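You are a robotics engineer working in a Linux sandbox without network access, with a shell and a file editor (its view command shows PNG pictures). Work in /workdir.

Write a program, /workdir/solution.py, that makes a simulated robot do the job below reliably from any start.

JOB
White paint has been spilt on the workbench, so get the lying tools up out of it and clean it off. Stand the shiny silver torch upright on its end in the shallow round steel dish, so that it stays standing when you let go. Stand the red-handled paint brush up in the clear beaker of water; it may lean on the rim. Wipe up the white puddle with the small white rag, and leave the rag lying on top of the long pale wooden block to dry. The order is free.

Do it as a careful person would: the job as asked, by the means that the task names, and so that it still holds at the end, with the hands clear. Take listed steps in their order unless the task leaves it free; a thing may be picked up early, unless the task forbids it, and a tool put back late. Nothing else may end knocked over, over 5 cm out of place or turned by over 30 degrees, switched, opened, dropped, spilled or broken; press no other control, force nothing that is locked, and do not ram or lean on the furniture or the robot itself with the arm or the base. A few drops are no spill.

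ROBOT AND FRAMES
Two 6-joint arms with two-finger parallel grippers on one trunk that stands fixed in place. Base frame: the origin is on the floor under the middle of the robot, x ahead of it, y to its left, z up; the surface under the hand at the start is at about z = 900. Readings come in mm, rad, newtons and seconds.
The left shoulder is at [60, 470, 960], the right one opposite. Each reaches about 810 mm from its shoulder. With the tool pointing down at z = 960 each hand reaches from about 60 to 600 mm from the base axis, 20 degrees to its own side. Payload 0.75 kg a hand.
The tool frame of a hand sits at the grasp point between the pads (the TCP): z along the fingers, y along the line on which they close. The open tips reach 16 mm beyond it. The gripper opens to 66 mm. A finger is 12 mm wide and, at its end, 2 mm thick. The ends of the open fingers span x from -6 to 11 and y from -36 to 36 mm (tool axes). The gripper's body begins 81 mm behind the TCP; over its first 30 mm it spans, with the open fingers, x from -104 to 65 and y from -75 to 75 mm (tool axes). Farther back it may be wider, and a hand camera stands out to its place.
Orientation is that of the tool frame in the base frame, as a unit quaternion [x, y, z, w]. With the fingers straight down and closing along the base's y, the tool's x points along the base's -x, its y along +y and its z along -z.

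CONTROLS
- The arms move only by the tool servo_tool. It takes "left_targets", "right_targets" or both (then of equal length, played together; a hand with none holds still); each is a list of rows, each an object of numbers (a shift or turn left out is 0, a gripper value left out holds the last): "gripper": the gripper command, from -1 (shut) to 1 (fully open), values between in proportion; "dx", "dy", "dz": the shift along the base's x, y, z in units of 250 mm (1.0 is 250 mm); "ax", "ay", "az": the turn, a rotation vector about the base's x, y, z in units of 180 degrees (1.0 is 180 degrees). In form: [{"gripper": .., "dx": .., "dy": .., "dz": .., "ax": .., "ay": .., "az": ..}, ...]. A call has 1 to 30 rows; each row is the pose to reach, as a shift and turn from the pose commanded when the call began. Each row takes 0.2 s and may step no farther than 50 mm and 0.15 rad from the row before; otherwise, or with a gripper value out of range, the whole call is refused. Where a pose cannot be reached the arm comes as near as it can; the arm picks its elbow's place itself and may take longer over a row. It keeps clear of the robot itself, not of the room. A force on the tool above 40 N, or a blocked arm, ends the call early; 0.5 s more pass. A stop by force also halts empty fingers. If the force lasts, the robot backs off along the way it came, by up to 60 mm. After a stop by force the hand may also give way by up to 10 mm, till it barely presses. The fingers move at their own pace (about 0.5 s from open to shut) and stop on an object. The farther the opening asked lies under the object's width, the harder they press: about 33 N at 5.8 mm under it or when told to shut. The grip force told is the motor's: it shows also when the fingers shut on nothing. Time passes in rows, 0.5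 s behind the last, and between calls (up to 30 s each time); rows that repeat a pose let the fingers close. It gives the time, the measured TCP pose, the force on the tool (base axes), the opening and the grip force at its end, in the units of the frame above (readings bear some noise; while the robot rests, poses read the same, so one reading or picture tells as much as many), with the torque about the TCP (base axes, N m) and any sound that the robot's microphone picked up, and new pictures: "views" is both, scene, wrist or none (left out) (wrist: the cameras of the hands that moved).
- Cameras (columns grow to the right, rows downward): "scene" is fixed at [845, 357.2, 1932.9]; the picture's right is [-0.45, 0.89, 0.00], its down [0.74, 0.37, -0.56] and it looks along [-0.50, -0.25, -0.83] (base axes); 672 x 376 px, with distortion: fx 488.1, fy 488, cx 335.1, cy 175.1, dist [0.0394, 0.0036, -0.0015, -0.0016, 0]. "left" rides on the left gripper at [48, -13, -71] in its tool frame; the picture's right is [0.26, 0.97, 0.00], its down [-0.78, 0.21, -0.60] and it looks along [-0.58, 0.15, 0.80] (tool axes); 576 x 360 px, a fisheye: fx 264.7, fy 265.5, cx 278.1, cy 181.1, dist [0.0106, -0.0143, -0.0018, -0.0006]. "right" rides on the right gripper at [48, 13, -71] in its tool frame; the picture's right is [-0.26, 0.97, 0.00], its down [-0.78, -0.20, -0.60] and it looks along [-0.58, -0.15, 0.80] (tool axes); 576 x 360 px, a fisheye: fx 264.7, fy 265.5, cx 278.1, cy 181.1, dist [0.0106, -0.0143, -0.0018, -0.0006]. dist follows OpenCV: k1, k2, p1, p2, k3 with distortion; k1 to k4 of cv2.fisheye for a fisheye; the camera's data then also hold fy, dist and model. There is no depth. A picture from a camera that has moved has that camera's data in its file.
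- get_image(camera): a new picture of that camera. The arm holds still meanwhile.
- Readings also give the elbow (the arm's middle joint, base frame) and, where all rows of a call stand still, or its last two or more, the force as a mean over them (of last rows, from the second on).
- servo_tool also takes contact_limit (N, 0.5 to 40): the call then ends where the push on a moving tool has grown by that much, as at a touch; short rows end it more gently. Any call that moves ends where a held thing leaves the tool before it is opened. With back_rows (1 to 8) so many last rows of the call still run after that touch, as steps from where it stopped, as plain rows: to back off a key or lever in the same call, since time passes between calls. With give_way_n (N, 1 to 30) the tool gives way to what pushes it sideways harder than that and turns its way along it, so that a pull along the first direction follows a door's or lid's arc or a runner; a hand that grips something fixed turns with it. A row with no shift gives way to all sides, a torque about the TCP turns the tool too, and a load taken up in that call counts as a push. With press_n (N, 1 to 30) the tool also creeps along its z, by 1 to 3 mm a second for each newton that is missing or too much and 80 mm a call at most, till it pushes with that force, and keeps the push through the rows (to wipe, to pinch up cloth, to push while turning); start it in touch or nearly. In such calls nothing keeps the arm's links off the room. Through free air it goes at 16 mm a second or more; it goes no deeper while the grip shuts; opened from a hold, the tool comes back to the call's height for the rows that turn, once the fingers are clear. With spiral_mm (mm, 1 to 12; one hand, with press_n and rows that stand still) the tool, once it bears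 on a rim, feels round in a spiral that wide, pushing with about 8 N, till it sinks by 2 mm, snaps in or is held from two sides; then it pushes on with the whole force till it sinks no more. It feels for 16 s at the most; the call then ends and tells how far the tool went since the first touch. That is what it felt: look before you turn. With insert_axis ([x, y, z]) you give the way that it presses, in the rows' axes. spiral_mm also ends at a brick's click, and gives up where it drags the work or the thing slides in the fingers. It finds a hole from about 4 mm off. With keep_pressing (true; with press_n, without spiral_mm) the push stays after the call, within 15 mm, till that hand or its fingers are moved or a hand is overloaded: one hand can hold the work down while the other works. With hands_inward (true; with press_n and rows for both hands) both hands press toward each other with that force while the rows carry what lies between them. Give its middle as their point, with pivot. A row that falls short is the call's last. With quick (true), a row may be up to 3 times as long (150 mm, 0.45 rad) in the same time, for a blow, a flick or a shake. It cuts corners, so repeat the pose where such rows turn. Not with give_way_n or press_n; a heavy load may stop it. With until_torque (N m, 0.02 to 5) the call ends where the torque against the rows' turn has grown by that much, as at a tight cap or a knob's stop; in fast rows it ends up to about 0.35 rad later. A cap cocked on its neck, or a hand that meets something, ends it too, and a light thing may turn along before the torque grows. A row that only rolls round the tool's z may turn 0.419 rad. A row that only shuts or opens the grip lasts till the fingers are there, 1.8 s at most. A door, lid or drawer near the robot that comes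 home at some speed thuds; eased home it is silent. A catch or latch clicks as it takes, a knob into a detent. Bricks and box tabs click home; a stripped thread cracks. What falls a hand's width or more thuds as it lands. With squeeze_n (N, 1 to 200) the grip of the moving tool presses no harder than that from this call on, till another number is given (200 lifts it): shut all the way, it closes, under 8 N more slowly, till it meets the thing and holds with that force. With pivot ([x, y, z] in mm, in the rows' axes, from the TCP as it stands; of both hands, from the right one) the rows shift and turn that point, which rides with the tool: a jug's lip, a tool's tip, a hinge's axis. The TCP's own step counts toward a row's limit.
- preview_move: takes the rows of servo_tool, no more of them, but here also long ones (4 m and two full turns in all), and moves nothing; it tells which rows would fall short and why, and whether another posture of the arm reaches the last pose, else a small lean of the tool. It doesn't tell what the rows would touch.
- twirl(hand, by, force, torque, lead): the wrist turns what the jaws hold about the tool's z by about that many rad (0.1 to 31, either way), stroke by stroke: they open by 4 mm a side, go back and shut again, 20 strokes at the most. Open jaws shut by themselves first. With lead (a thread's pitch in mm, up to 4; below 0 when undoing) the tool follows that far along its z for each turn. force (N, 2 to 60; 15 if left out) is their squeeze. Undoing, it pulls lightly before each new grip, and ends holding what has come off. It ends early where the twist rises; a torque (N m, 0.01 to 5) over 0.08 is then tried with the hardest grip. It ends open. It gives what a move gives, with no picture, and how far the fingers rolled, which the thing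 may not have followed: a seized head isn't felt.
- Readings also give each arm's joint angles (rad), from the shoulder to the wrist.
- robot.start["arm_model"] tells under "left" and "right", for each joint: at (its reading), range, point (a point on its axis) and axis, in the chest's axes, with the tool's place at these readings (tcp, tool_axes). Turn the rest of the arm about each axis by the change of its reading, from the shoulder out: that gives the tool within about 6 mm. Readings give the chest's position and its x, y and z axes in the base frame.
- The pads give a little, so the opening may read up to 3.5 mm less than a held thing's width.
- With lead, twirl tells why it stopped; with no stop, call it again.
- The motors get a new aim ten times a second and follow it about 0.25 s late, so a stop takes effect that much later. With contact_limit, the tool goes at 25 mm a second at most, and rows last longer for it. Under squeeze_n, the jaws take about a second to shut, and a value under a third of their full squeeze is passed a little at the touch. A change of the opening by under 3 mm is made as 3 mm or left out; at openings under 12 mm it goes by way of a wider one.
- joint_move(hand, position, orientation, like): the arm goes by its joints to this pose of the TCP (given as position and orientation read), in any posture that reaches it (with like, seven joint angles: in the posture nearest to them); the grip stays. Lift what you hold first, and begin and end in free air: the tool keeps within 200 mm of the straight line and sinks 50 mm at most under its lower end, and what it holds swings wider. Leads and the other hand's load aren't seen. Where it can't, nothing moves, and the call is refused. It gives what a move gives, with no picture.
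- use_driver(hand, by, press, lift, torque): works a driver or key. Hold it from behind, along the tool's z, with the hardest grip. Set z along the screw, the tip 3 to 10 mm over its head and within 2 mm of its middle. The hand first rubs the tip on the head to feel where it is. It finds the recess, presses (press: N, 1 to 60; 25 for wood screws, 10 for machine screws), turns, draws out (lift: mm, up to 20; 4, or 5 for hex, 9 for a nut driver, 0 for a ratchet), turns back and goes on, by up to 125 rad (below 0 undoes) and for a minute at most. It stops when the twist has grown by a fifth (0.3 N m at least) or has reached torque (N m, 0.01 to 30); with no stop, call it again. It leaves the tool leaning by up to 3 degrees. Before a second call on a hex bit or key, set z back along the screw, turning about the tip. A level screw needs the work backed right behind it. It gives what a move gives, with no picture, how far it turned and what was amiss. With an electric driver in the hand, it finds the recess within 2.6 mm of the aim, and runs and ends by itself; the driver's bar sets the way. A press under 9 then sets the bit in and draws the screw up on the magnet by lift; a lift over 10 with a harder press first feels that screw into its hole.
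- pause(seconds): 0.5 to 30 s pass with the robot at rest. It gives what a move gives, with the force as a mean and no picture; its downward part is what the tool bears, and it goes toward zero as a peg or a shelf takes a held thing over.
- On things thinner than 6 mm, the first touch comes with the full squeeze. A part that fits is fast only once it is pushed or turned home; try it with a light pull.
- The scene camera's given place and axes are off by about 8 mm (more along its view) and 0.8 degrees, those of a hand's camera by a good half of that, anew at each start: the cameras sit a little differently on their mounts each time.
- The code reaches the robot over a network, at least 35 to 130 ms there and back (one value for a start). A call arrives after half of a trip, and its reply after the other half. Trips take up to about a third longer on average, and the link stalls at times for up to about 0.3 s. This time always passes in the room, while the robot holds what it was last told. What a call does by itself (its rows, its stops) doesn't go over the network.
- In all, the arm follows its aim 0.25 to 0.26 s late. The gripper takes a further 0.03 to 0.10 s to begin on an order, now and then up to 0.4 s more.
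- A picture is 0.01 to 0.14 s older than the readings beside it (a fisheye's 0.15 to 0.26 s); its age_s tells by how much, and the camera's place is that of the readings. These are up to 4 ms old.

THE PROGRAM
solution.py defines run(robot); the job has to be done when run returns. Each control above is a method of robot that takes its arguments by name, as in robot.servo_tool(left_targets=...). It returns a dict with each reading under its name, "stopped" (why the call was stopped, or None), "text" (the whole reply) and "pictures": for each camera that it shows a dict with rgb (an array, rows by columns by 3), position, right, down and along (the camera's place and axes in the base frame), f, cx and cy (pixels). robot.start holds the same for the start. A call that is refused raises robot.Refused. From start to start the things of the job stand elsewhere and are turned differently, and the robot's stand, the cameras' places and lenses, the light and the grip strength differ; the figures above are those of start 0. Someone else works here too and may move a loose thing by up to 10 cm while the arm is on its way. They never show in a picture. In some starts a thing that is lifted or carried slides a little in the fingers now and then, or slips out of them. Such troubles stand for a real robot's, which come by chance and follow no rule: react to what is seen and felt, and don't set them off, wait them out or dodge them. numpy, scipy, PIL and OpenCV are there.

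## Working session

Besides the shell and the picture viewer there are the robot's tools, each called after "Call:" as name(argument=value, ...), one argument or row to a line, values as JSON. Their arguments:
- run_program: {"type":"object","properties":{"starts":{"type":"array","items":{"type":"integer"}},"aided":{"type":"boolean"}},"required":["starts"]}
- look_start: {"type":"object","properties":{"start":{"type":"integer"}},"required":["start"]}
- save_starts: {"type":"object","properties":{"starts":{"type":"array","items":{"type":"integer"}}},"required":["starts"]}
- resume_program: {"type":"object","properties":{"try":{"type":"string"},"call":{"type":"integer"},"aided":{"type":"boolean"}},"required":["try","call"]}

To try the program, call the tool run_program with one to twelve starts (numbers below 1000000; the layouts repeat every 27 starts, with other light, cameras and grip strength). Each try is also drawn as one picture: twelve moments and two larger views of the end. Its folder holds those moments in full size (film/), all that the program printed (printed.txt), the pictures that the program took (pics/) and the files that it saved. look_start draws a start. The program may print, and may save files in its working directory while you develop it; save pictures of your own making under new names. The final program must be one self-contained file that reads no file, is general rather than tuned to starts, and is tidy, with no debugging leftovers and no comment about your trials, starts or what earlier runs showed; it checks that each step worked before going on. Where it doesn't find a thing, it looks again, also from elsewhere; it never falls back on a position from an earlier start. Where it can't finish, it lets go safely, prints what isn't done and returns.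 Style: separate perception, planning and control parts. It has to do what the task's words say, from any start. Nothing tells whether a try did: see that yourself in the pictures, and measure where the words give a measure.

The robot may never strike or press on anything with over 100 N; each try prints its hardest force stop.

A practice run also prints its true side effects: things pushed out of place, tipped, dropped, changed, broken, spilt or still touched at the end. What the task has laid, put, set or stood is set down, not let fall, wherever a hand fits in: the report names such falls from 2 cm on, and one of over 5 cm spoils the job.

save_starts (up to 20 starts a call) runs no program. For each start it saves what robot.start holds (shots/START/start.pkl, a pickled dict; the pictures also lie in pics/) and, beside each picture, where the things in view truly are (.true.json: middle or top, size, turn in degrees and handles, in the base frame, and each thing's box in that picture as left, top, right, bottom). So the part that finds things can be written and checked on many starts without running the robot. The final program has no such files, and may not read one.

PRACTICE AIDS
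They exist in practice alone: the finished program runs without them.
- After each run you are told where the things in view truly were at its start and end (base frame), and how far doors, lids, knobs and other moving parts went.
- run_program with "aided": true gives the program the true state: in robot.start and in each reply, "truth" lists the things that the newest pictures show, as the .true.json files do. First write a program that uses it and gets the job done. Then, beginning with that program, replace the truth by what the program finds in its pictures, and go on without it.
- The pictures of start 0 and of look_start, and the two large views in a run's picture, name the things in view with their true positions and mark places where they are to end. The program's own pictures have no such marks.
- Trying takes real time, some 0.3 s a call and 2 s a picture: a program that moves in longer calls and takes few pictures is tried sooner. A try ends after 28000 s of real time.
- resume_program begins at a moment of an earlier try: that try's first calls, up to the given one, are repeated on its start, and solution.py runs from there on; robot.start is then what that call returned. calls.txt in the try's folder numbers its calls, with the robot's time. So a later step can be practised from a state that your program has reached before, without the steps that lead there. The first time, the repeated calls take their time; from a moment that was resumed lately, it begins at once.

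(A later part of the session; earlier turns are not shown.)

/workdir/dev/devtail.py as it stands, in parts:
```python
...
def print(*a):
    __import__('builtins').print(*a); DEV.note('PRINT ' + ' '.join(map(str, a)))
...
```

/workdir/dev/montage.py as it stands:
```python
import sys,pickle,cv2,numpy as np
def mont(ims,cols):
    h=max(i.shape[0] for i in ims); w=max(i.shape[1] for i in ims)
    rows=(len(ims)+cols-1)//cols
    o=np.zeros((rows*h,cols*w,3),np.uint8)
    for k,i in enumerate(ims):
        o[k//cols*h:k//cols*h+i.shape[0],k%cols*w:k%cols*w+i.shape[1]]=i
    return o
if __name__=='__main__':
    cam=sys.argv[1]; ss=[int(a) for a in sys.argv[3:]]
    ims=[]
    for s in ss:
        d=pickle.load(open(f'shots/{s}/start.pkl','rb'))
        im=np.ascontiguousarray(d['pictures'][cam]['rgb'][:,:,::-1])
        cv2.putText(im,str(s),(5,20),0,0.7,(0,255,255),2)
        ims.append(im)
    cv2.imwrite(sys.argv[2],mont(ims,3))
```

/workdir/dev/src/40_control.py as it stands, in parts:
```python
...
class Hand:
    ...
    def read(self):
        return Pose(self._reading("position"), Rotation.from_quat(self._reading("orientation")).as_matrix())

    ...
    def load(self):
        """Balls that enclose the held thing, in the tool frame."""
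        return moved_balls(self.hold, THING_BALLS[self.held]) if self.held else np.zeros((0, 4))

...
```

View /workdir/view/m0.png

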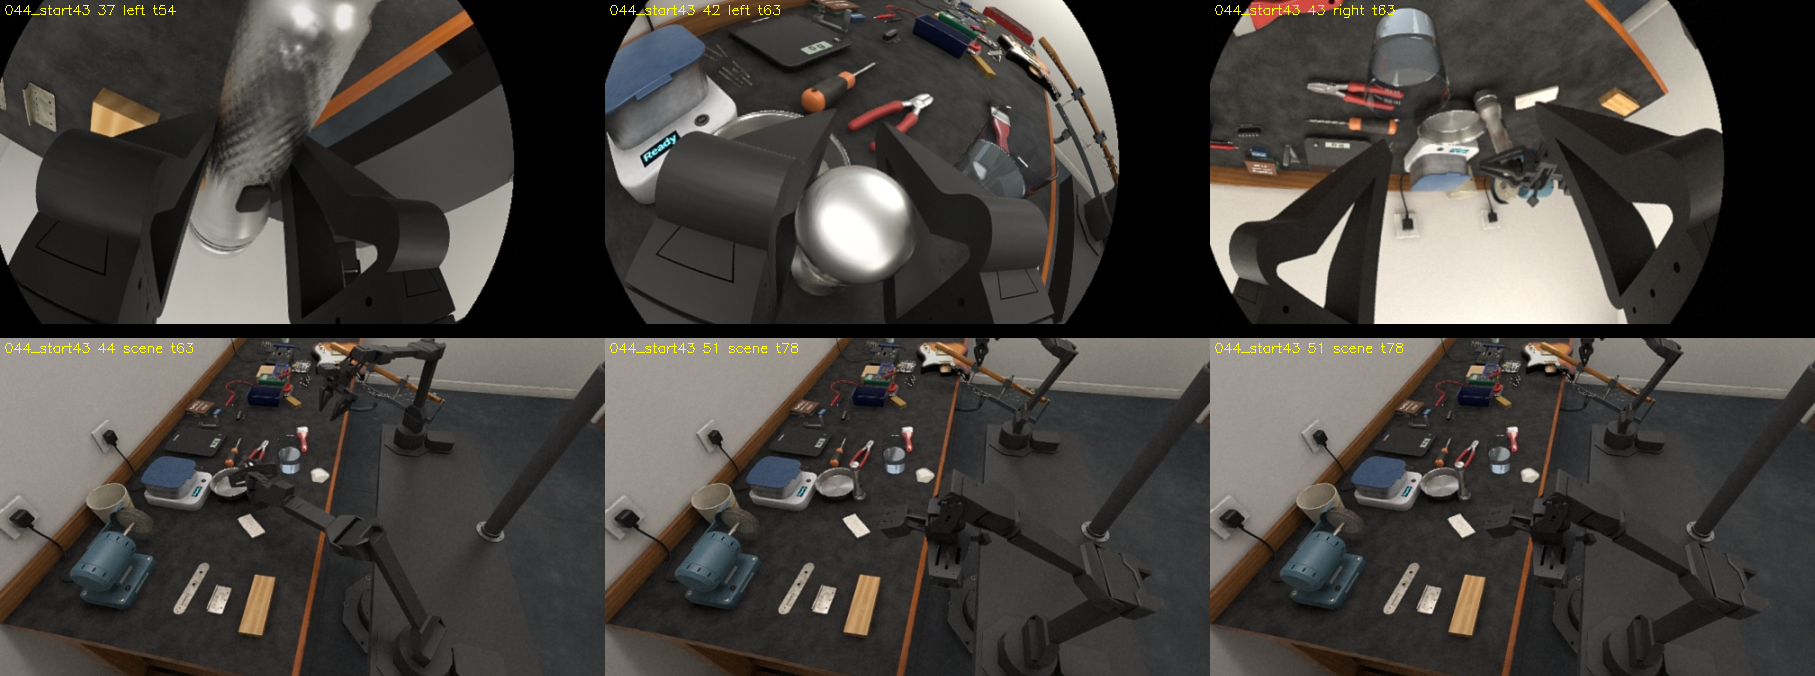

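```bash
cd /workdir; cat > /tmp/t47.py <<'E'
exec(open('/workdir/dev/lib.py').read())
log=pickle.load(open('/workdir/runs/'+sys.argv[1]+'/log.pkl','rb'))
for i in range(int(sys.argv[2]),int(sys.argv[3])):
    n,k,r,ex=log[i]
    if 'left_position' in r: print(i,n,len(k.get('left_targets',[])),r['clock'],r['left_position'],np.round(r['left_joint angles'],2).tolist(),'g',r['left_finger_gap'],r['left_gripper_force'],'F',r['left_wrist_force'],r.get('stopped'),r.get('sound'))
    for t in r.get('truth') or []:
        if t['name'] in ('torch','steel parts dish'): print('     ',t['name'],t['centre'],t.get('yaw'),t.get('tilt'))
print(log[37][2]['text'][:1500])
E
python /tmp/t47.py 044_start43 32 46 | cut -c1-230; ls runs/044_start43/film
```

```text
32 servo_tool 2 51.0 [432.1, 260.6, 918.6] [0.59, 0.51, 0.0, 1.35, -0.16, 1.59, 2.58] g 26.2 32.7 F [10.4, -6.6, 14.3] None None
      torch [433.0, 257.0, 923.0] 114.0 4
      steel parts dish [634.0, 44.0, 921.0] -10.0 0
33 servo_tool 3 52.2 [430.8, 260.1, 926.2] [0.59, 0.51, 0.0, 1.33, -0.15, 1.62, 2.57] g 26.2 32.5 F [1.3, -1.3, -10.8] None None
      torch [432.0, 257.0, 931.0] 114.0 5
      steel parts dish [634.0, 44.0, 921.0] -10.0 0
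34 servo_tool 5 53.8 [435.2, 258.8, 985.9] [0.59, 0.48, 0.0, 1.17, -0.17, 1.8, 2.54] g 26.2 33.6 F [2.3, -0.8, -10.9] None None
      torch [436.0, 256.0, 991.0] 114.0 4
      steel parts dish [634.0, 44.0, 921.0] -10.0 0
35 pause 0 54.8 [435.5, 258.4, 987.9] [0.59, 0.48, 0.0, 1.17, -0.17, 1.8, 2.54] g 26.2 32.5 F [0.5, 0.0, -10.3] None None
      torch [436.0, 255.0, 992.0] 114.0 4
      steel parts dish [634.0, 44.0, 921.0] -10.0 0
      torch [436.0, 255.0, 992.0] 114.0 4
      steel parts dish [634.0, 44.0, 921.0] -10.0 0
37 servo_tool 23 60.6 [636.4, 47.8, 1045.9] [0.52, 0.71, 0.0, 1.02, 1.25, 0.46, 1.86] g 19.8 32.8 F [-19.6, 8.1, 5.8] None None
      torch [609.0, 63.0, 984.0] -76.0 99
      steel parts dish [705.0, 35.0, 921.0] -23.0 0
38 servo_tool 2 61.5 [639.3, 54.9, 1045.8] [0.5, 0.71, 0.0, 1.01, 1.23, 0.49, 1.79] g 19.5 33.1 F [-18.1, 6.3, -1.4] None None
      torch [616.0, 75.0, 984.0] -53.0 99
      steel parts dish [712.0, 39.0, 921.0] -30.0 0
39 servo_tool 1 62.5 [640.4, 56.1, 1051.9] [0.49, 0.71, 0.0, 0.99, 1.21, 0.5, 1.81] g 19.5 32.6 F [-6.0, 3.6, -7.4] None None
      torch [618.0, 76.0, 990.0] -53.0 99
      steel parts dish [713.0, 39.0, 922.0] -31.0 1
40 pause 0 63.6 [640.5, 56.1, 1052.3] [0.49, 0.71, 0.0, 0.99, 1.21, 0.5, 1.82] g 19.5 32.5 F [-3.7, 2.0, -6.7] None None
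      torch [618.0, 76.0, 990.0] -53.0 99
      steel parts dish [713.0, 39.0, 922.0] -31.0 1
      torch [618.0, 76.0, 990.0] -53.0 99
      steel parts dish [713.0, 39.0, 922.0] -31.0 1
      torch [618.0, 76.0, 990.0] -53.0 99
      steel parts dish [713.0, 39.0, 922.0] -31.0 1
      torch [618.0, 76.0, 990.0] -53.0 99
      steel parts dish [713.0, 39.0, 922.0] -31.0 1
44 servo_tool 2 65.7 [641.6, 56.0, 1055.0] [0.49, 0.71, 0.0, 0.99, 1.22, 0.5, 1.8] g 65.9 0.0 F [1.3, -1.2, -5.4] None None
      torch [618.0, 69.0, 982.0] -32.0 93
      steel parts dish [713.0, 39.0, 921.0] -31.0 0
45 servo_tool 7 67.7 [606.3, 112.1, 1080.9] [0.43, 0.47, 0.0, 1.32, 1.38, 0.53, 1.61] g 65.9 0.0 F [19.8, -9.9, -0.8] None None
      torch [618.0, 69.0, 982.0] -32.0 93
      steel parts dish [713.0, 39.0, 921.0] -31.0 0
clock: 60.6
left_position: [636.4, 47.8, 1045.9]
left_orientation: [0.721, -0.347, 0.522, 0.297]
left_wrist_force: [-19.6, 8.1, 5.8]
left_torque: [0.07, 0.73, -0.26]
left_finger_gap: 19.8
left_gripper_force: 32.8
left_joint angles: [0.515, 0.709, 0.0, 1.019, 1.248, 0.456, 1.861]
left_elbow: [268.9, 352.0, 1149.0]
right_position: [405.9, -148.9, 1146.3]
right_orientation: [-0.367, 0.883, 0.087, 0.279]
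right_wrist_force: [-1.8, -2.7, 0.5]
right_torque: [-0.07, 0.07, -0.02]
right_finger_gap: 65.9
right_gripper_force: 0.0
right_joint angles: [0.766, 0.019, 0.0, 1.374, -0.044, 1.157, -0.019]
right_elbow: [107.1, -424.9, 1259.0]
left joints allow a turn about the tool's z of: [4.887, -1.222]
chest position: [-0.4, -0.0, 960.0]
chest axes: [[1.0, 0.0, 0.0002], [0.0, 1.0, 0.0], [-0.0002, 0.0, 1.0]]
00_0s.png
01_54s.png
02_116s.png
03_149s.png
04_229s.png
05_328s.png
06_507s.png
07_596s.png
08_649s.png
09_704s.png
10_803s.png
11_884s.png
```

View /workdir/runs/044_start43/film.png

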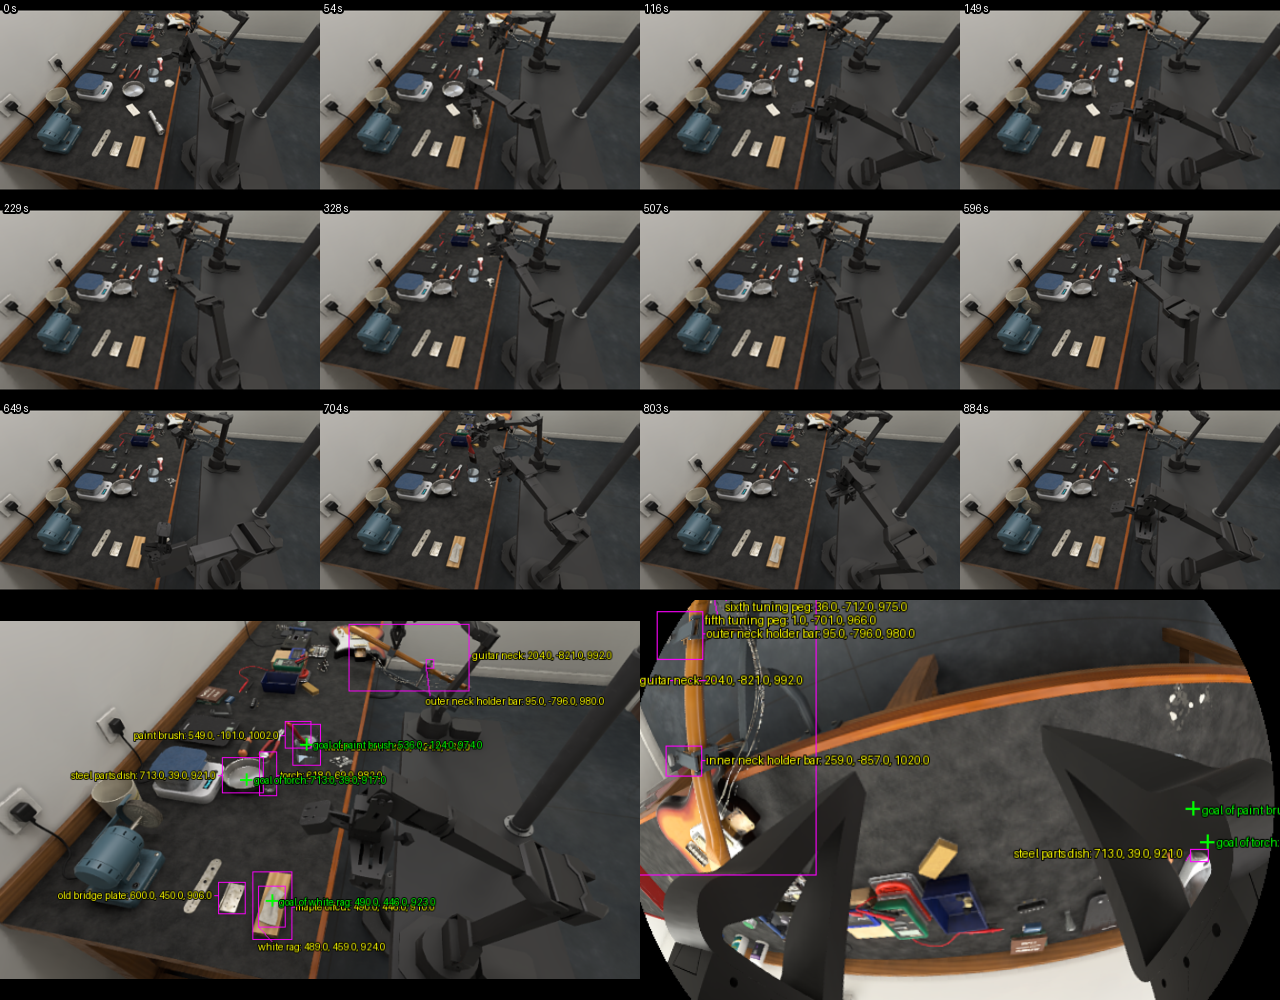

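```bash
cd /workdir && cat dev/build.sh && wc -l dev/src/*.py && cat dev/src/50_job.py
```

```text
#!/bin/bash
# build.sh final | dev [extra.py]
cd /workdir
if [ "$1" = final ]; then cat dev/src/*.py > solution.py; else cat dev/src/*.py dev/devtail.py $2 > solution.py; fi
python -c "import ast;ast.parse(open('solution.py').read())"; python -m pyflakes solution.py 2>/dev/null
  259 dev/src/10_geometry.py
  253 dev/src/20_views.py
  230 dev/src/25_shapes.py
  243 dev/src/27_eyes.py
  314 dev/src/30_planning.py
  194 dev/src/40_control.py
  314 dev/src/50_job.py
 1807 total


# ======================================================================================
# The job
# ======================================================================================

PARKED = {side: Pose(SHOULDERS[side] + (220, 0, 240), pointing(0, 0)) for side in SIDES}
SURVEY_POINTS = {"left": ((450, 400), (470, 130)), "right": ((450, -380), (450, -110))}
# Surveys take turns at these viewpoints: how much farther out they look, and from how far aside.
SURVEY_VARIANTS = ((0, 0.0), (70, 0.3), (-50, -0.3))
SQUEEZES = {"torch": 200, "brush": 200, "rag": 2}
RAG_PINCH, RAG_RELEASE = 12.0, 42.0
WIPING_ROUNDS = 24
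SPECK = 30.0  # so many square mm of paint count as none
TRIES_PER_CHORE = 7
# What it costs, on the planner's scale, to lay a thing down elsewhere and take it up again.
DETOUR_COST = 18.0


class Job:
    """Does the chores one by one. After a setback it lets go, surveys the bench and tries again."""

    def __init__(self, robot):
        self.link = Link(robot)
        self.hands = {side: Hand(self.link, side) for side in SIDES}
        self.eyes = Eyes(self.link, self.hands)
        self.variants = itertools.cycle(SURVEY_VARIANTS)
        self.way_out = None  # where to lay the held thing if it has to be let go
        self.wiped, self.paint_left = False, []

    # --- Getting about ---

    def other(self, hand):
        return next(other for other in self.hands.values() if other is not hand)

    def planner(self, hand, without=None, keep_clear=()):
        balls = np.vstack([self.other(hand).balls(), *keep_clear])
        return Planner(hand.arm, hand.q, Obstacles(self.eyes.things, balls, (without, hand.held)))

    def go(self, hand, goal):
        """Takes the hand to a pose by a free way."""
        planner = self.planner(hand)
        joints = None if goal is None else planner.joints(goal)
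        if joints is None:
            raise Setback(f"the {hand.side} arm cannot reach the place")
        hand.travel(planner.route(joints, hand.load), gently=bool(hand.held))

    def park(self, *hands):
        for hand in hands or self.hands.values():
            if hand.pose.distance_to(PARKED[hand.side]) > 30 or hand.pose.angle_to(PARKED[hand.side]) > 0.3:
                self.go(hand, PARKED[hand.side])

    def watch(self, hand, point, height=300.0, sidestep=0.0, keep_clear=()):
        """Takes the hand's camera to where it sees the point, if there is room."""
        lookout = self.planner(hand, keep_clear=keep_clear).lookout(on_bench(point), height, sidestep)
        if lookout is not None:
            self.go(hand, lookout)

    # --- Looking ---

    def survey(self):
        outward, sidestep = next(self.variants)
        self.park()
        scene, = self.eyes.look("scene")
        views = []
        for side, hand in self.hands.items():
            for x, y in SURVEY_POINTS[side]:
                self.watch(hand, (x + outward, y), sidestep=sidestep * JOINT_SIGNS[side][0])
                views += self.eyes.look(side)
            self.park(hand)
        if not self.eyes.take_stock(scene, views):
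            raise Setback("the pictures of the bench do not fit together")

    def place_of(self, name):
        if name not in self.eyes.things:
            raise Setback(f"the {name} was not found")
        return self.eyes.things[name]

    def follow(self, name, *cameras):
        if not self.eyes.follow(name, self.eyes.look(*cameras)):
            raise Setback(f"the {name} is no longer in sight")

    # --- Handling ---

    def best_plan(self, name, thing, sequels):
        """The cost, the grasp, the sequel and the hand of the best way to take a thing from a pose and go on."""
        return min(((*plan_grasp(self.planner(hand, name), name, thing, sequels), hand) for hand in self.hands.values()),
                   key=cost_of)

    def make_handy(self, name, goal, sequels):
        """If a thing lies so that no hand can well take it to its goal, lays it down where one can."""
        thing = self.place_of(name)
        direct_cost = self.best_plan(name, thing, sequels)[0]
        if direct_cost < DETOUR_COST:
            return
        others = Obstacles(self.eyes.things, self.hands["left"].balls(), (name,))
        places = [(self.best_plan(name, pose, sequels)[0], pose) for pose in places_near(name, thing, others)
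                  if self.eyes.has_room(name, pose)]
        moves = partial(moving_options, places)
        if places and self.best_plan(name, thing, moves)[0] + DETOUR_COST < direct_cost:
            hand = self.fetch(name, goal, moves)
            self.way_out = cheapest(moves(self.planner(hand), hand.hold)) or self.way_out
            self.let_go(hand)
            self.eyes.things[name] = self.way_out.thing
            self.park()

    def fetch(self, name, goal, sequels):
        """Picks a thing up with the hand that can best go on with it, while the other one watches the goal."""
        first_cost, grasp, sequel, hand = self.best_plan(name, self.place_of(name), sequels)
        if math.isinf(first_cost):
            raise Setback(f"no hand can take the {name} to its place")
        needed = [hand.arm.balls(hand.arm.joints(pose)) + (0, 0, 0, 45) for pose in [grasp.tool, *sequel.poses]]
        self.watch(self.other(hand), goal.p, 260, keep_clear=needed)
        for _ in range(3):
            if self.pick(hand, name, grasp):
                return hand
            self.watch(hand, grasp.thing.p, 240)
            self.follow(name, hand.side, "scene")
            cost, grasp, _ = plan_grasp(self.planner(hand, name), name, self.place_of(name), sequels)
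            if cost > first_cost + DETOUR_COST:
                break
        raise Setback(f"the {name} has moved")

    def pick(self, hand, name, grasp):
        """Grips a lying thing and lifts it. Returns False if, on the way, it is not seen where it was."""
        self.go(hand, grasp.look)
        if not self.eyes.confirm(name, self.eyes.look(hand.side)):
            return False
        hand.settle(grasp.following(self.place_of(name)).near)
        if not self.eyes.confirm_close(name, *self.eyes.look(hand.side)):
            return False
        grasp = grasp.following(self.place_of(name))
        if name == "torch":
            hand.settle(grasp.tool.shifted(14 * UP), within=2)
            hand.slide(grasp.tool, step=4)
        else:
            hand.touch_down(grasp.tool, (3, 6, 9), keep=3)
        self.eyes.note_gripped(name)
        if name == "rag":
            hand.grip(RAG_PINCH)
        hand.grip(squeeze=SQUEEZES[name])
        if not hand.grips(name):
            raise Setback(f"the fingers missed the {name}")
        self.way_out = Placing(grasp.tool @ grasp.hold, grasp.hold, 70.0)
        hand.note_hold(name, grasp.hold if name == "rag" else hand.pose.inverse() @ grasp.tool @ grasp.hold)
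        hand.slide(hand.pose.shifted(12 * UP), step=4)
        hand.slide(hand.pose.shifted(60 * UP))
        self.check_grip(hand)
        return True

    def check_grip(self, hand, view=None):
        if not hand.grips(hand.held):
            raise Setback(f"the {hand.held} is no longer in the fingers")
        if hand.held != "rag" and not self.eyes.check_hold(hand, view or self.eyes.look(hand.side)[0]):
            raise Setback(f"the {hand.held} does not sit well in the fingers")

    def hover(self, hand, options):
        """Brings the held thing over its goal, till a fresh look finds both where they are thought to be."""
        goal, watchers, stepped_aside = GOALS[hand.held], (self.other(hand).side, "scene"), False
        for looks in range(7):
            placing = cheapest(options(self.place_of(goal), self.planner(hand), hand.hold))
            if placing is None:
                raise Setback(f"the {goal} is out of reach")
            distance, angle = hand.pose.distance_to(placing.hover), hand.pose.angle_to(placing.hover)
            if not looks or distance > 60 or angle > 0.4:
                self.go(hand, placing.hover)
            hand.settle(placing.hover)
            if looks and distance < 12 and angle < 0.1:
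                return placing
            own, *others = self.eyes.look(hand.side, *watchers)
            self.check_grip(hand, own)
            if not self.eyes.follow(goal, others) and not stepped_aside:
                self.go(hand, self.planner(hand).aside(hand.pose))
                self.follow(goal, hand.side, *watchers)
                stepped_aside = True
        raise Setback(f"the {hand.held} does not come to rest over the {goal}")

    def lower(self, hand, placing):
        """Lowers the held torch or brush into its vessel, checking on the way how it sits in the fingers."""
        for height in np.arange(placing.rise - 30, 10, -50):
            hand.slide(placing.seat.shifted(height * UP), step=8)
            self.check_grip(hand)
            placing = replace(placing, hold=hand.hold)
        if hand.held == "brush":
            hand.settle(placing.seat.shifted(14 * UP), within=2)
            hand.slide(placing.seat, step=3)
        elif not hand.touch_down(placing.seat, range(-5, 32, 4)):
            raise Setback("the torch does not touch the floor of the dish")

    def verify(self, hand, name):
        """Checks from near by, and if need be from above, that the thing is in its place."""
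        if not self.eyes.check_placed(name, self.eyes.look(hand.side)):
            hand.slide(hand.pose.shifted(80 * UP), step=20)
            self.watch(hand, self.place_of(GOALS[name]).p, 330)
            if not self.eyes.check_placed(name, self.eyes.look(hand.side, self.other(hand).side, "scene")):
                raise Setback(f"the {name} did not stay in its place")

    def let_go(self, hand):
        """Lays down what the hand still holds, and backs the open fingers out."""
        if hand.held and hand.grips(hand.held):
            seat = seat_for(self.planner(hand), self.way_out, hand.hold)
            self.go(hand, seat.shifted(self.way_out.rise * UP))
            hand.touch_down(seat, range(-30, 11, 4))
        hand.release()
        if hand.pose.p[2] < BENCH + BRUSH_LENGTH:
            hand.slide(backed_out(hand.pose))

    # --- The chores ---

    def stand(self, name):
        """Stands the torch in the dish or the brush in the beaker."""
        options, goal = partial(standing_options, name), self.place_of(GOALS[name])
        self.make_handy(name, goal, partial(options, goal))
        hand = self.fetch(name, goal, partial(options, goal))
        if name == "brush":
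            hand.slide(hand.pose.shifted(70 * UP), step=18)
        placing = self.hover(hand, options)
        try:
            self.lower(hand, placing)
        except Setback:
            if hand.grips(name):
                hand.slide(placing.hover, step=8)
            raise
        hand.release()
        self.eyes.things[name] = placing.thing
        hand.slide(backed_out(hand.pose))
        self.verify(hand, name)

    def wipe(self, hand):
        """Wipes the puddle, then dabs at the rest for as long as the rag takes more: a wet rag would smear it."""
        puddle, cameras = self.place_of("puddle"), (self.other(hand).side, "scene")
        least, idle = math.inf, 0
        for count in range(WIPING_ROUNDS):
            wiping = cheapest(wiping_options(puddle, self.planner(hand), hand.hold))
            if wiping is None:
                raise Setback("the puddle is out of reach")
            self.go(hand, wiping.aside)
            self.check_grip(hand)
            paint = Paint(self.eyes.look(*cameras), puddle.p)
            if not paint.in_sight:
                raise Setback("the puddle is hidden")
            if paint.area < 1000 and not self.paint_left:
                self.eyes.things.pop("puddle")
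                raise Setback("there is no puddle where one was thought to be")
            self.paint_left.append(paint.area)
            wet = paint.area < 0.45 * self.paint_left[0] or count > 5
            least, idle = (paint.area, 0) if paint.area < least - 25 else (least, idle + wet)
            if paint.area < SPECK or idle == 3:
                break
            for poses in [[wiping.dab(paint.deepest, count)]] if wet else wiping.strokes(count):
                self.stroke(hand, poses)
        self.wiped = True

    def stroke(self, hand, poses):
        """Draws the rag through the poses, or lets it soak if there is only one."""
        self.go(hand, poses[0].shifted(40 * UP))
        if not hand.touch_down(poses[0], (4, 7, 10), keep=1):
            raise Setback("the rag does not reach the bench")
        if len(poses) == 1:
            self.link.rest(30)
        else:
            hand.rub(*[pose.shifted((hand.pose.p[2] - poses[0].p[2] - 1) * UP) for pose in poses], step=2.4)
        hand.slide(hand.pose.shifted(45 * UP))

    def clean(self):
        """Wipes the puddle up and lays the rag on the block."""
        puddle = None if self.wiped else self.place_of("puddle")
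        block = self.place_of("block")
        hand = self.fetch("rag", puddle or block, partial(wiping_options, puddle) if puddle else partial(laying_options, block))
        if not self.wiped:
            self.wipe(hand)
        placing = self.hover(hand, laying_options)
        hand.touch_down(placing.seat, (1, 4, 7))
        hand.slide(hand.pose.shifted(2 * UP), step=2)
        hand.release(RAG_RELEASE)
        hand.slide(hand.pose.shifted(25 * UP), in_view_of(hand.pose))
        hand.release()
        self.verify(hand, "rag")

    def open_chores(self):
        chores = {"the torch does not stand in the dish": ("torch" in self.eyes.placed, partial(self.stand, "torch")),
                  "the puddle is not wiped, or the rag not on the block": (self.wiped and "rag" in self.eyes.placed, self.clean),
                  "the brush does not stand in the beaker": ("brush" in self.eyes.placed, partial(self.stand, "brush"))}
        return {lack: chore for lack, (done, chore) in chores.items() if not done}

    def attempt(self, step, *arguments):
        try:
            step(*arguments)
        except Setback as setback:
            print(f"Setback: {setback}.")
            return False
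        return True

    def do(self):
        tries = collections.Counter()
        while True:
            for hand in self.hands.values():
                self.attempt(self.let_go, hand)
            self.attempt(self.survey)
            chores = {lack: chore for lack, chore in self.open_chores().items() if tries[lack] < TRIES_PER_CHORE}
            if not chores:
                break
            for lack in sorted(chores, key=lambda lack: tries[lack] // 2):
                tries[lack] += 1
                if not (self.attempt(chores[lack]) and self.attempt(self.park)):
                    break
        for lack in self.open_chores():
            print(f"Not done: {lack}.")
        if self.wiped and self.paint_left[-1] >= SPECK:
            print(f"The rag took no more paint: {self.paint_left[-1] / self.paint_left[0]:.0%} of the puddle's area is left.")


def run(robot):
    Job(robot).do()
```

```bash
cd /workdir && cat dev/src/40_control.py
```

```text
# ======================================================================================
# Control
# ======================================================================================

class Setback(Exception):
    """A step did not go as planned; the job looks again and decides anew."""


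class Link:
    """The robot's controls, with the newest readings kept."""

    def __init__(self, robot):
        self.robot, self.readings = robot, dict(robot.start)

    def call(self, control, **arguments):
        try:
            reply = getattr(self.robot, control)(**arguments)
        except self.robot.Refused as refusal:
            raise Setback(f"the robot refused a call: {refusal}") from refusal
        self.readings.update(reply)
        return reply

    def rest(self, seconds=0.5):
        self.call("pause", seconds=seconds)

    def picture(self, camera):
        return self.call("get_image", camera=camera)["pictures"][camera]


def spaced(side, way, step, turn):
    """Joint angles along a way, so close that the tool goes `step` or turns `turn` between them."""
    poses = [arm_shape(side, q)[2] for q in way]
    marks = np.cumsum([0] + [max(a.distance_to(b) / step, a.angle_to(b) / turn, np.abs(change).max() / 0.15, 1e-6)
                             for a, b, change in zip(poses, poses[1:], np.diff(way, axis=0))])
    places = np.linspace(0, marks[-1], math.ceil(marks[-1]) + 1)
    return np.column_stack([np.interp(places, marks, joint) for joint in np.transpose(way)])


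GRIPPED_WIDTHS = {"torch": (22, 33), "brush": (15, 55), "rag": (3, 20)}


class Hand:
    """One arm with its gripper. Its methods take true poses.

    A joint does not move until its command leads it by some play, so the commands lead by as much.
    """

    ROWS_PER_CALL = 24

    def __init__(self, link, side):
        self.link, self.side, self.arm = link, side, Calibration(side)
        self.lead = np.zeros(6)
        # The held thing's name, and its pose in the tool frame: now, and as it was gripped.
        self.held = self.hold = self.first_hold = None

    def _reading(self, name):
        return np.array(self.link.readings[f"{self.side}_{name}"], float)

    @property
    def q(self):
        return np.delete(self._reading("joint angles"), 2) * JOINT_SIGNS[self.side]

    @property
    def read(self):
        return Pose(self._reading("position"), Rotation.from_quat(self._reading("orientation")).as_matrix())

    @property
    def pose(self):
        return self.arm.tool(self.q)

    @property
    def gap(self):
        return float(self._reading("finger_gap"))

    @property
    def squeeze(self):
        return float(self._reading("gripper_force"))

    @property
    def load(self):
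        """Balls that enclose the held thing, in the tool frame."""
        return moved_balls(self.hold, THING_BALLS[self.held]) if self.held else np.zeros((0, 4))

    def balls(self):
        return np.vstack([self.arm.balls(self.q), moved_balls(self.pose, self.load)])

    def grips(self, name):
        """Tells whether the fingers press on something as wide as this thing."""
        least, most = GRIPPED_WIDTHS[name]
        return least < self.gap < most and self.squeeze > 1

    def _servo(self, rows, **options):
        stopped = self.link.call("servo_tool", **{f"{self.side}_targets": rows}, **options)["stopped"]
        if stopped:
            self.lead = np.zeros(6)
            if self.held and "left the tool" in stopped:
                raise Setback("the thing slipped out of the fingers")
        return bool(stopped)

    def _play_at(self, q):
        reach = length((arm_shape(self.side, q)[1] - SHOULDERS[self.side])[:2])
        return np.array([0.002, 0.004 + 3.5e-5 * reach, 0.009, 0.005, 0.006, 0.003])

    def _send(self, way, **options):
        """Sends a way in joint angles as one call; its first entry stands for the present command."""
        first_lead, commands = self.lead, [arm_shape(self.side, way[0])[2]]
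        for before, q in zip(way, way[1:]):
            play = self._play_at(q)
            self.lead = np.clip(self.lead + 10 * (q - before), -play, play)
            last, command = commands[-1], arm_shape(self.side, q + self.lead - first_lead)[2]
            parts = math.ceil(max(last.distance_to(command) / 47, last.angle_to(command) / 0.14, 1))
            commands += [last.toward(command, (part + 1) / parts) for part in range(parts)]
        units = np.repeat((250, math.pi), 3)
        return self._servo([dict(zip(("dx", "dy", "dz", "ax", "ay", "az"), (commands[0].offset_to(c) / units).tolist()))
                            for c in commands[1:31]], **options)

    def _follow(self, way, step, turn):
        """Follows a way in joint angles. Joint friction alone can cause a stop, so only a second one counts."""
        last_stop = None
        while len(way):
            way = spaced(self.side, np.vstack([self.q, way]), step, turn)
            rows = math.ceil((len(way) - 1) / math.ceil((len(way) - 1) / self.ROWS_PER_CALL))
            if not self._send(way[:rows + 1]):
                way = way[rows + 1:]
            elif last_stop is not None and np.abs(self.q - last_stop).max() < 0.06:
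                raise Setback(f"the {self.side} arm is blocked")
            else:
                last_stop = self.q
                nearest = np.argmin(length(way[:rows + 1] - self.q))
                way = way[min(nearest + 1, len(way) - 1):]

    def _line(self, *poses):
        """The joint angles along straight lines through the poses, without the first."""
        way = [self.arm.joints(a.toward(b, share)) for a, b in zip(poses, poses[1:])
               for share in np.linspace(0, 1, math.ceil(a.distance_to(b) / 10 + a.angle_to(b) / 0.1) + 2)[1:]]
        if any(q is None for q in way) or np.abs(np.diff([self.q] + way, axis=0)).max() > 0.8:
            raise Setback(f"the {self.side} arm cannot follow the line")
        return np.array(way)

    def travel(self, way, gently=False):
        self._follow(way[1:], *((22, 0.08) if gently else (34, 0.11)))

    def slide(self, *goals, step=12.0):
        """Goes on straight lines through the goals, `step` mm in each row of 0.2 s."""
        self._follow(self._line(self.pose, *goals), step, 0.06)

    def settle(self, goal, within=2.5):
        """Goes to the goal and works off what the soft joints leave over."""
        for _ in range(3):
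            if self.pose.distance_to(goal) < within and self.pose.angle_to(goal) < 0.02:
                break
            self.slide(goal)

    def rub(self, *poses, step=4.0):
        """Moves the command along lines through the poses, taking no notice of where the hand is held back.

        The first pose stands for the present command. Tells whether a force stopped the move.
        """
        way = spaced(self.side, np.vstack([self.arm.joints(poses[0]), self._line(*poses)]), step, 0.04)
        return any(self._send(way[start:start + self.ROWS_PER_CALL + 1])
                   for start in range(0, len(way) - 1, self.ROWS_PER_CALL))

    def touch_down(self, goal, depths, keep=0.0):
        """Goes down to one depth under the goal after the other, till something holds the hand back.

        It then eases off till the command lies no more than `keep` under the hand. Tells whether it touched.
        """
        self.settle(goal.shifted((15 - depths[0]) * UP), within=2)
        command = self.pose
        for depth in depths:
            before, command = command, goal.shifted(-depth * UP)
            if self.rub(before, command, step=3):
                return True
            held_back = self.pose.p[2] - command.p[2]
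            if held_back > keep + 1.5:
                self.rub(command, command.shifted((held_back - keep) * UP))
            if held_back > 2.5:
                return True
        return False

    def grip(self, gap=0.0, squeeze=200):
        """Moves the fingers toward an opening, with no more than so many newtons, and waits for them."""
        for _ in range(3):
            if not self._servo([{"gripper": 2 * gap / FULL_GAP - 1}] * 2, squeeze_n=squeeze):
                break

    def note_hold(self, name, hold):
        self.held, self.hold, self.first_hold = name, hold, hold

    def release(self, gap=FULL_GAP):
        self.note_hold(None, None)
        self.grip(gap)
```

```bash
cd /workdir && cat dev/src/30_planning.py
```

```text
# ======================================================================================
# Planning
# ======================================================================================

class Obstacles:
    """What a hand has to keep clear of: the bench, the things on it and the other arm."""

    def __init__(self, things, other_arm, without=()):
        known = {name: pose for name, pose in things.items() if name not in without}
        self.balls = np.vstack([other_arm] + [moved_balls(pose, THING_BALLS[name])
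                                              for name, pose in known.items()
                                              if name in ("torch", "brush", "block")])
        self.vessels = [(known[name].p[:2], *size) for name, size in VESSELS.items() if name in known]

    def clearance(self, balls, bench=True):
        """The least distance from the balls to any obstacle."""
        centres, radii = balls[:, :3], balls[:, 3]
        least = (length(centres[:, None] - self.balls[:, :3]) - self.balls[:, 3]).min(axis=1)
        for middle, radius, height in self.vessels:
            beside, above = length(centres[:, :2] - middle) - radius, centres[:, 2] - BENCH - height
            least = np.minimum(least, np.hypot(np.maximum(beside, 0), np.maximum(above, 0)))
        if bench:
            least = np.minimum(least, centres[:, 2] - BENCH)
        return float((least - radii).min())


def shortfall(value, wanted, scale):
    """A cost that is zero from `wanted` up, and 1 at `scale` below it."""
    return (max(wanted - value, 0.0) / scale) ** 2


class Planner:
    """Chooses hand poses and ways for one arm. Poses are true poses; joint angles are readings."""

    def __init__(self, arm, q, obstacles):
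        self.arm, self.side, self.q, self.obstacles = arm, arm.side, q, obstacles
        self.joints = arm.joints

    def outward(self, point):
        return bearing(point - SHOULDERS[self.side])

    def cost(self, tool):
        """How awkward a pose is: stretched, near a joint's end, near a singularity or an obstacle."""
        q = self.joints(tool)
        if q is None or q[2] < 0.55 or q[4] < 0.15:
            return math.inf
        to_limit = min((q - JOINT_LOW).min(), (JOINT_HIGH - q).min())
        elbow, wrist, read = arm_shape(self.side, q)
        mount = read.apply(CAMERA_MOUNT_BALLS[:, :3])
        to_forearm = length(mount[:, None] - np.linspace(wrist, elbow, 16)).min()
        to_body = self.obstacles.clearance(self.arm.balls(q, fingers=False))
        to_fingers = self.obstacles.clearance(moved_balls(tool, FINGER_BALLS), bench=False)
        if to_limit < 0.05 or to_forearm < 55 or to_body < 2 or to_fingers < -8:
            return math.inf
        return (shortfall(q[2], 1.2, 0.25) + shortfall(q[4], 0.45, 0.15) + shortfall(to_limit, 0.2, 0.1)
                + shortfall(to_forearm, 75, 15) + shortfall(to_body, 30, 10) + shortfall(to_fingers, 12, 10))

    def series_cost(self, tools, from_here=False):
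        """The cost of poses that the hand is to pass on straight lines, one after the other."""
        costs = [self.cost(tool) for tool in tools]
        if math.isinf(max(costs)):
            return math.inf
        joints = np.array([self.joints(tool) for tool in tools])
        if len(tools) > 1 and np.abs(np.diff(joints, axis=0)).max() > 1.5:
            return math.inf
        return max(costs) + from_here * 0.3 * np.abs(joints[0] - self.q).max()

    def route(self, goal, load):
        """Joint angles along a free way to the joint angles `goal`, arched upward as far as needed.

        `load` holds the balls of what the hand carries, in the tool frame.
        """
        def clearance(q):
            return self.obstacles.clearance(np.vstack([self.arm.balls(q), moved_balls(self.arm.tool(q), load)]))

        shares = np.linspace(0, 1, 41)
        wanted = np.minimum(40, np.minimum(clearance(self.q) - 3 + 250 * shares,
                                           clearance(goal) - 3 + 250 * (1 - shares)))
        arch = np.outer(np.sin(math.pi * shares) ** 0.7, (0, -1, 0, 0, 0, 0))
        best, best_lack = None, math.inf
        for lift in (0, 0.1, 0.2, 0.3, 0.45, 0.6, 0.8):
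            way = self.q + np.outer(shares, goal - self.q) + lift * arch
            lack = max(want - clearance(q) for want, q in zip(wanted, way))
            if lack < best_lack - 1:
                best, best_lack = way, lack
            if lack <= 0:
                break
        return best

    def lookout(self, point, height=300.0, sidestep=0.0):
        """A pose from which the hand's camera sees `point` clear of the fingers."""
        options = []
        for tilt, rise, swerve in itertools.product((0.0, 0.2, 0.4, 0.6, 0.8), (0, 60, 120), (0, -0.3, 0.3)):
            yaw = self.outward(point) + sidestep + swerve
            back = (height + rise + 70) * math.tan(tilt + 0.26) - 70 * math.sin(tilt) - 48 * math.cos(tilt)
            tool = Pose((*(point - heading(yaw) * back)[:2], BENCH + height + rise), pointing(yaw, tilt))
            near_base = shortfall(length((tool.p - SHOULDERS[self.side])[:2]), 230, 40)
            options.append((self.cost(tool) + near_base + tilt + rise / 60 + 3 * abs(swerve), tool))
        return cheapest(options)

    def aside(self, tool):
        """A pose near the given one in which the hand does not hide what lies under it."""
        tools = [tool.shifted(140 * heading(self.outward(tool.p) + turn) + 70 * UP) for turn in (math.pi, 2.0, -2.0)]
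        return cheapest([(self.cost(tool), tool) for tool in tools])


def cost_of(option):
    return option[0]


def cheapest(options):
    """The choice of the (cost, choice) pair with the least cost; None if none is possible."""
    cost, choice = min(options, key=cost_of)
    return None if math.isinf(cost) else choice


def tip_depth(tool):
    """How far the fingertips reach below the TCP."""
    corners = np.array([(x, y, 16) for x in (-6, 11) for y in (-35, 35)])
    return -(corners @ tool.R.T)[:, 2].min()


@dataclass
class Grasp:
    thing: Pose  # where the thing lies
    tool: Pose   # where the fingers shut
    hold: Pose   # the thing in the tool frame once it is gripped

    @property
    def look(self):
        return in_view_of(self.tool)

    @property
    def near(self):
        return self.tool @ Pose((5, 0, -45))

    def following(self, thing):
        """The same grasp of the thing at a new pose."""
        return Grasp(thing, thing @ self.thing.inverse() @ self.tool, self.hold)


@dataclass
class Placing:
    thing: Pose  # where the held thing is to be let go
    hold: Pose
    rise: float  # the height from which it is lowered

    @property
    def seat(self):
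        return self.thing @ self.hold.inverse()

    @property
    def hover(self):
        return self.seat.shifted(self.rise * UP)

    @property
    def poses(self):
        return [self.hover, self.seat, backed_out(self.seat)]


def in_view_of(tool):
    """The pose from which the hand's camera sees all of what lay between the fingers."""
    return tool @ Pose((30, 0, -95))


def backed_out(tool):
    """The pose at which open fingers are clear of what stood between them."""
    return tool.shifted(-70 * tool.R[:, 2] + 10 * UP)


def grasp_of(thing, along, tilt, skew, depth):
    """The grasp `along` the x of a lying thing, with the fingertips no more than `depth` under its axis.

    With a `skew` the jaws turn the thing as they shut.
    """
    point = thing.apply((along, 0, 0))
    tool = Pose(point, pointing(thing.yaw + skew, tilt + math.asin(thing.R[2, 0])))
    tool.p[2] += max(tip_depth(tool) - depth, -2)
    gripped = Pose(point, rot_z(skew) @ thing.R) @ Pose((-along, 0, 0))
    return Grasp(thing, tool, tool.inverse() @ gripped)


def grasp_options(name, thing):
    """Groups of (cost, grasp); the grasps of a group give nearly the same hold.

    The foot of a long thing lies on the side that the hand's camera looks to.
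    """
    depth = RESTING[name].p[2] - BENCH - 2 * (name == "torch")
    if name == "torch":
        # Gripped far from its middle, the torch would swing in the fingers.
        styles = [(lever_cost + 3 * abs(tilt - 0.3), thing, along, tilt)
                  for lever_cost, along in ((0, 0), (3, -12), (12, -24)) for tilt in np.arange(-0.5, 0.65, 0.1)]
    elif name == "brush":
        styles = [(abs(along + 58) / 8 + 3 * abs(tilt - 0.15), thing, along, tilt)
                  for along in (-58, -72, -30, 35) for tilt in np.arange(-0.35, 0.5, 0.1)]
    else:
        styles = [(abs(tilt - 0.4), thing @ Pose((0, 0, 0), rot_z(flip)), 0, tilt)
                  for flip in (0, math.pi) for tilt in np.arange(0.1, 0.95, 0.1)]
    return [[(cost + 10 * abs(skew), replace(grasp_of(pose, along, tilt, skew, depth), thing=thing))
             for skew in (0, -0.12, 0.12, -0.24, 0.24)] for cost, pose, along, tilt in styles]


def plan_grasp(planner, name, thing, sequels):
    """The cost, the best grasp of a lying thing, and the best of `sequels(planner, hold)` to follow it."""
    options = [min(((cost + planner.series_cost([grasp.look, grasp.tool], from_here=True), grasp)
                    for cost, grasp in group), key=cost_of) for group in grasp_options(name, thing)]
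    best = (math.inf, None, None)
    for cost, grasp in sorted(options, key=cost_of):
        if cost < best[0]:
            sequel_cost, sequel = min(sequels(planner, grasp.hold), key=cost_of)
            best = min(best, (cost + sequel_cost, grasp, sequel), key=cost_of)
    return best


def seat_for(planner, placing, hold):
    """The tool pose in which to lay a thing down, allowing if possible for how it has moved in the fingers."""
    seat = replace(placing, hold=hold).seat
    seat.p[2] = max(seat.p[2], BENCH + tip_depth(seat))
    return placing.seat if math.isinf(planner.series_cost([seat.shifted(placing.rise * UP), seat])) else seat


def places_near(name, thing, obstacles):
    """Poses, shifted and turned from the present one, in which a thing would lie clear of the obstacles."""
    shifts = [(0, 0, 0)] + [distance * heading(k * FULL_TURN / 8) for distance in (55, 110) for k in range(8)]
    poses = [Pose((0, 0, 0), rot_z(thing.yaw + turn)) @ RESTING[name] for turn in np.linspace(-1.5, 1.5, 7)]
    poses = [pose.shifted(thing.p * (1, 1, 0) + shift) for pose in poses for shift in shifts]
    return [pose for pose in poses if obstacles.clearance(moved_balls(pose, THING_BALLS[name]), bench=False) > 25]


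def moving_options(places, planner, hold):
    """Ways to lay a held thing down again at one of the (cost, pose) places."""
    placings = [(cost, Placing(pose, hold, 70.0)) for cost, pose in places]
    return [(cost + planner.series_cost(placing.poses, from_here=True), placing) for cost, placing in placings]


def standing_options(name, vessel, planner, hold):
    """Ways to stand the torch upright in its dish, or the brush in its beaker with a lean away from the hand."""
    # A stance: its cost, the lean, and how far short of the vessel's middle the foot is set.
    if name == "torch":
        floor, half_length, rise = DISH_FLOOR, TORCH_LENGTH / 2, DISH_HEIGHT + 18
        stances = ((0, 0.0, 0), (5, 0.0, 16), (15, 0.08, 16), (15, -0.08, 16))
    else:
        floor, half_length, rise = BEAKER_FLOOR + 8, BRUSH_LENGTH / 2, BEAKER_HEIGHT + 15
        stances = ((0, 0.2, 10), (15, 0.0, 0))
    options = []
    for (cost, lean, short), swerve in itertools.product(stances, np.radians(np.arange(-70, 71, 10))):
        if not options or cost < min(map(cost_of, options)):
            yaw = planner.outward(vessel.p) + swerve
            axes = rot_z(yaw + math.pi) @ rot_y(math.pi / 2 - lean)
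            foot = on_bench(vessel.p, floor) - short * heading(yaw)
            placing = Placing(Pose(foot - half_length * axes[:, 0], axes), hold, rise)
            options.append((cost + planner.series_cost(placing.poses, from_here=True), placing))
    return options


def flat_pose(hold, point, yaw, pitch=0.0):
    """The tool pose in which a held rag lies along `yaw`, with the fingertips on `point`."""
    tool = Pose(point, rot_z(yaw) @ hold.R.T @ rot_y(pitch))
    return tool.shifted(tip_depth(tool) * UP - tool.R[:, 2] * (16, 16, 0))


def laying_options(block, planner, hold):
    """Ways to lay a held rag along the middle of the block."""
    options = []
    for flip, skew, pitch in itertools.product((0, math.pi), (0, -0.15, 0.15), (0, -0.2, 0.2, -0.4, 0.4)):
        seat = flat_pose(hold, on_bench(block.p, BLOCK_HEIGHT), block.yaw + flip + skew, pitch)
        placing = Placing(seat @ hold, hold, 70.0)
        options.append((planner.series_cost(placing.poses, from_here=True) + 8 * abs(skew) + 4 * abs(pitch), placing))
    return options


class Wiping:
    """The tool poses for wiping with a rag that lies along `yaw`.

    The rag is pinched at its middle, so it bears on the bench mostly with its two ends.
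    The pinch raises the far end, which a pitch of LEVEL makes up for.
    The fingertips stay within REACH of the puddle's middle, as the bench may end just beyond.
    """

    REACH, END = 42.0, 28.0
    LEVEL, DIP = 0.1, 0.15

    def __init__(self, side, hold, puddle, yaw):
        self.hold, self.frame = hold, Pose(puddle, rot_z(yaw))
        # Clear of the view of the puddle, yet over the bench in case the rag falls.
        self.aside = self.at(0, 0).shifted((15, math.copysign(120, SHOULDERS[side][1]), 130))
        self.poses = [self.aside, self.at(self.REACH - self.END, 0, self.DIP),
                      *(self.at(*self.REACH * heading(quarter * math.pi / 2)[:2]) for quarter in range(4))]

    def at(self, along, across, dip=0.0):
        offset = np.array([along, across, 0]) / max(1, math.hypot(along, across) / self.REACH)
        return flat_pose(self.hold, self.frame.apply(offset), self.frame.yaw, self.LEVEL + dip)

    def strokes(self, count):
        """Two strokes that push the paint together, away from the bench's front edge; each time on another strip."""
        along, meeting = (10, -12, 0)[count % 3], math.copysign(10, self.frame.R[0, 1])
        return [[self.at(along, start), self.at(along, meeting)] for start in (-self.REACH, self.REACH)]

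    def dab(self, point, count):
        """The pose that rests an end of the rag on a point, each time with another part of it."""
        along, across, _ = self.frame.inverse().apply(point) + 6 * heading(2.4 * count)
        end = math.copysign(1, along)
        return self.at(along - end * self.END, across, end * self.DIP)


def wiping_options(puddle, planner, hold):
    """Headings in which a held rag can be drawn to and fro across the puddle."""
    options = []
    for offset in np.radians(np.arange(-60, 61, 15)):
        wiping = Wiping(planner.side, hold, puddle.p, planner.outward(puddle.p) + offset)
        options.append((planner.series_cost(wiping.poses) + abs(offset), wiping))
    return options
```

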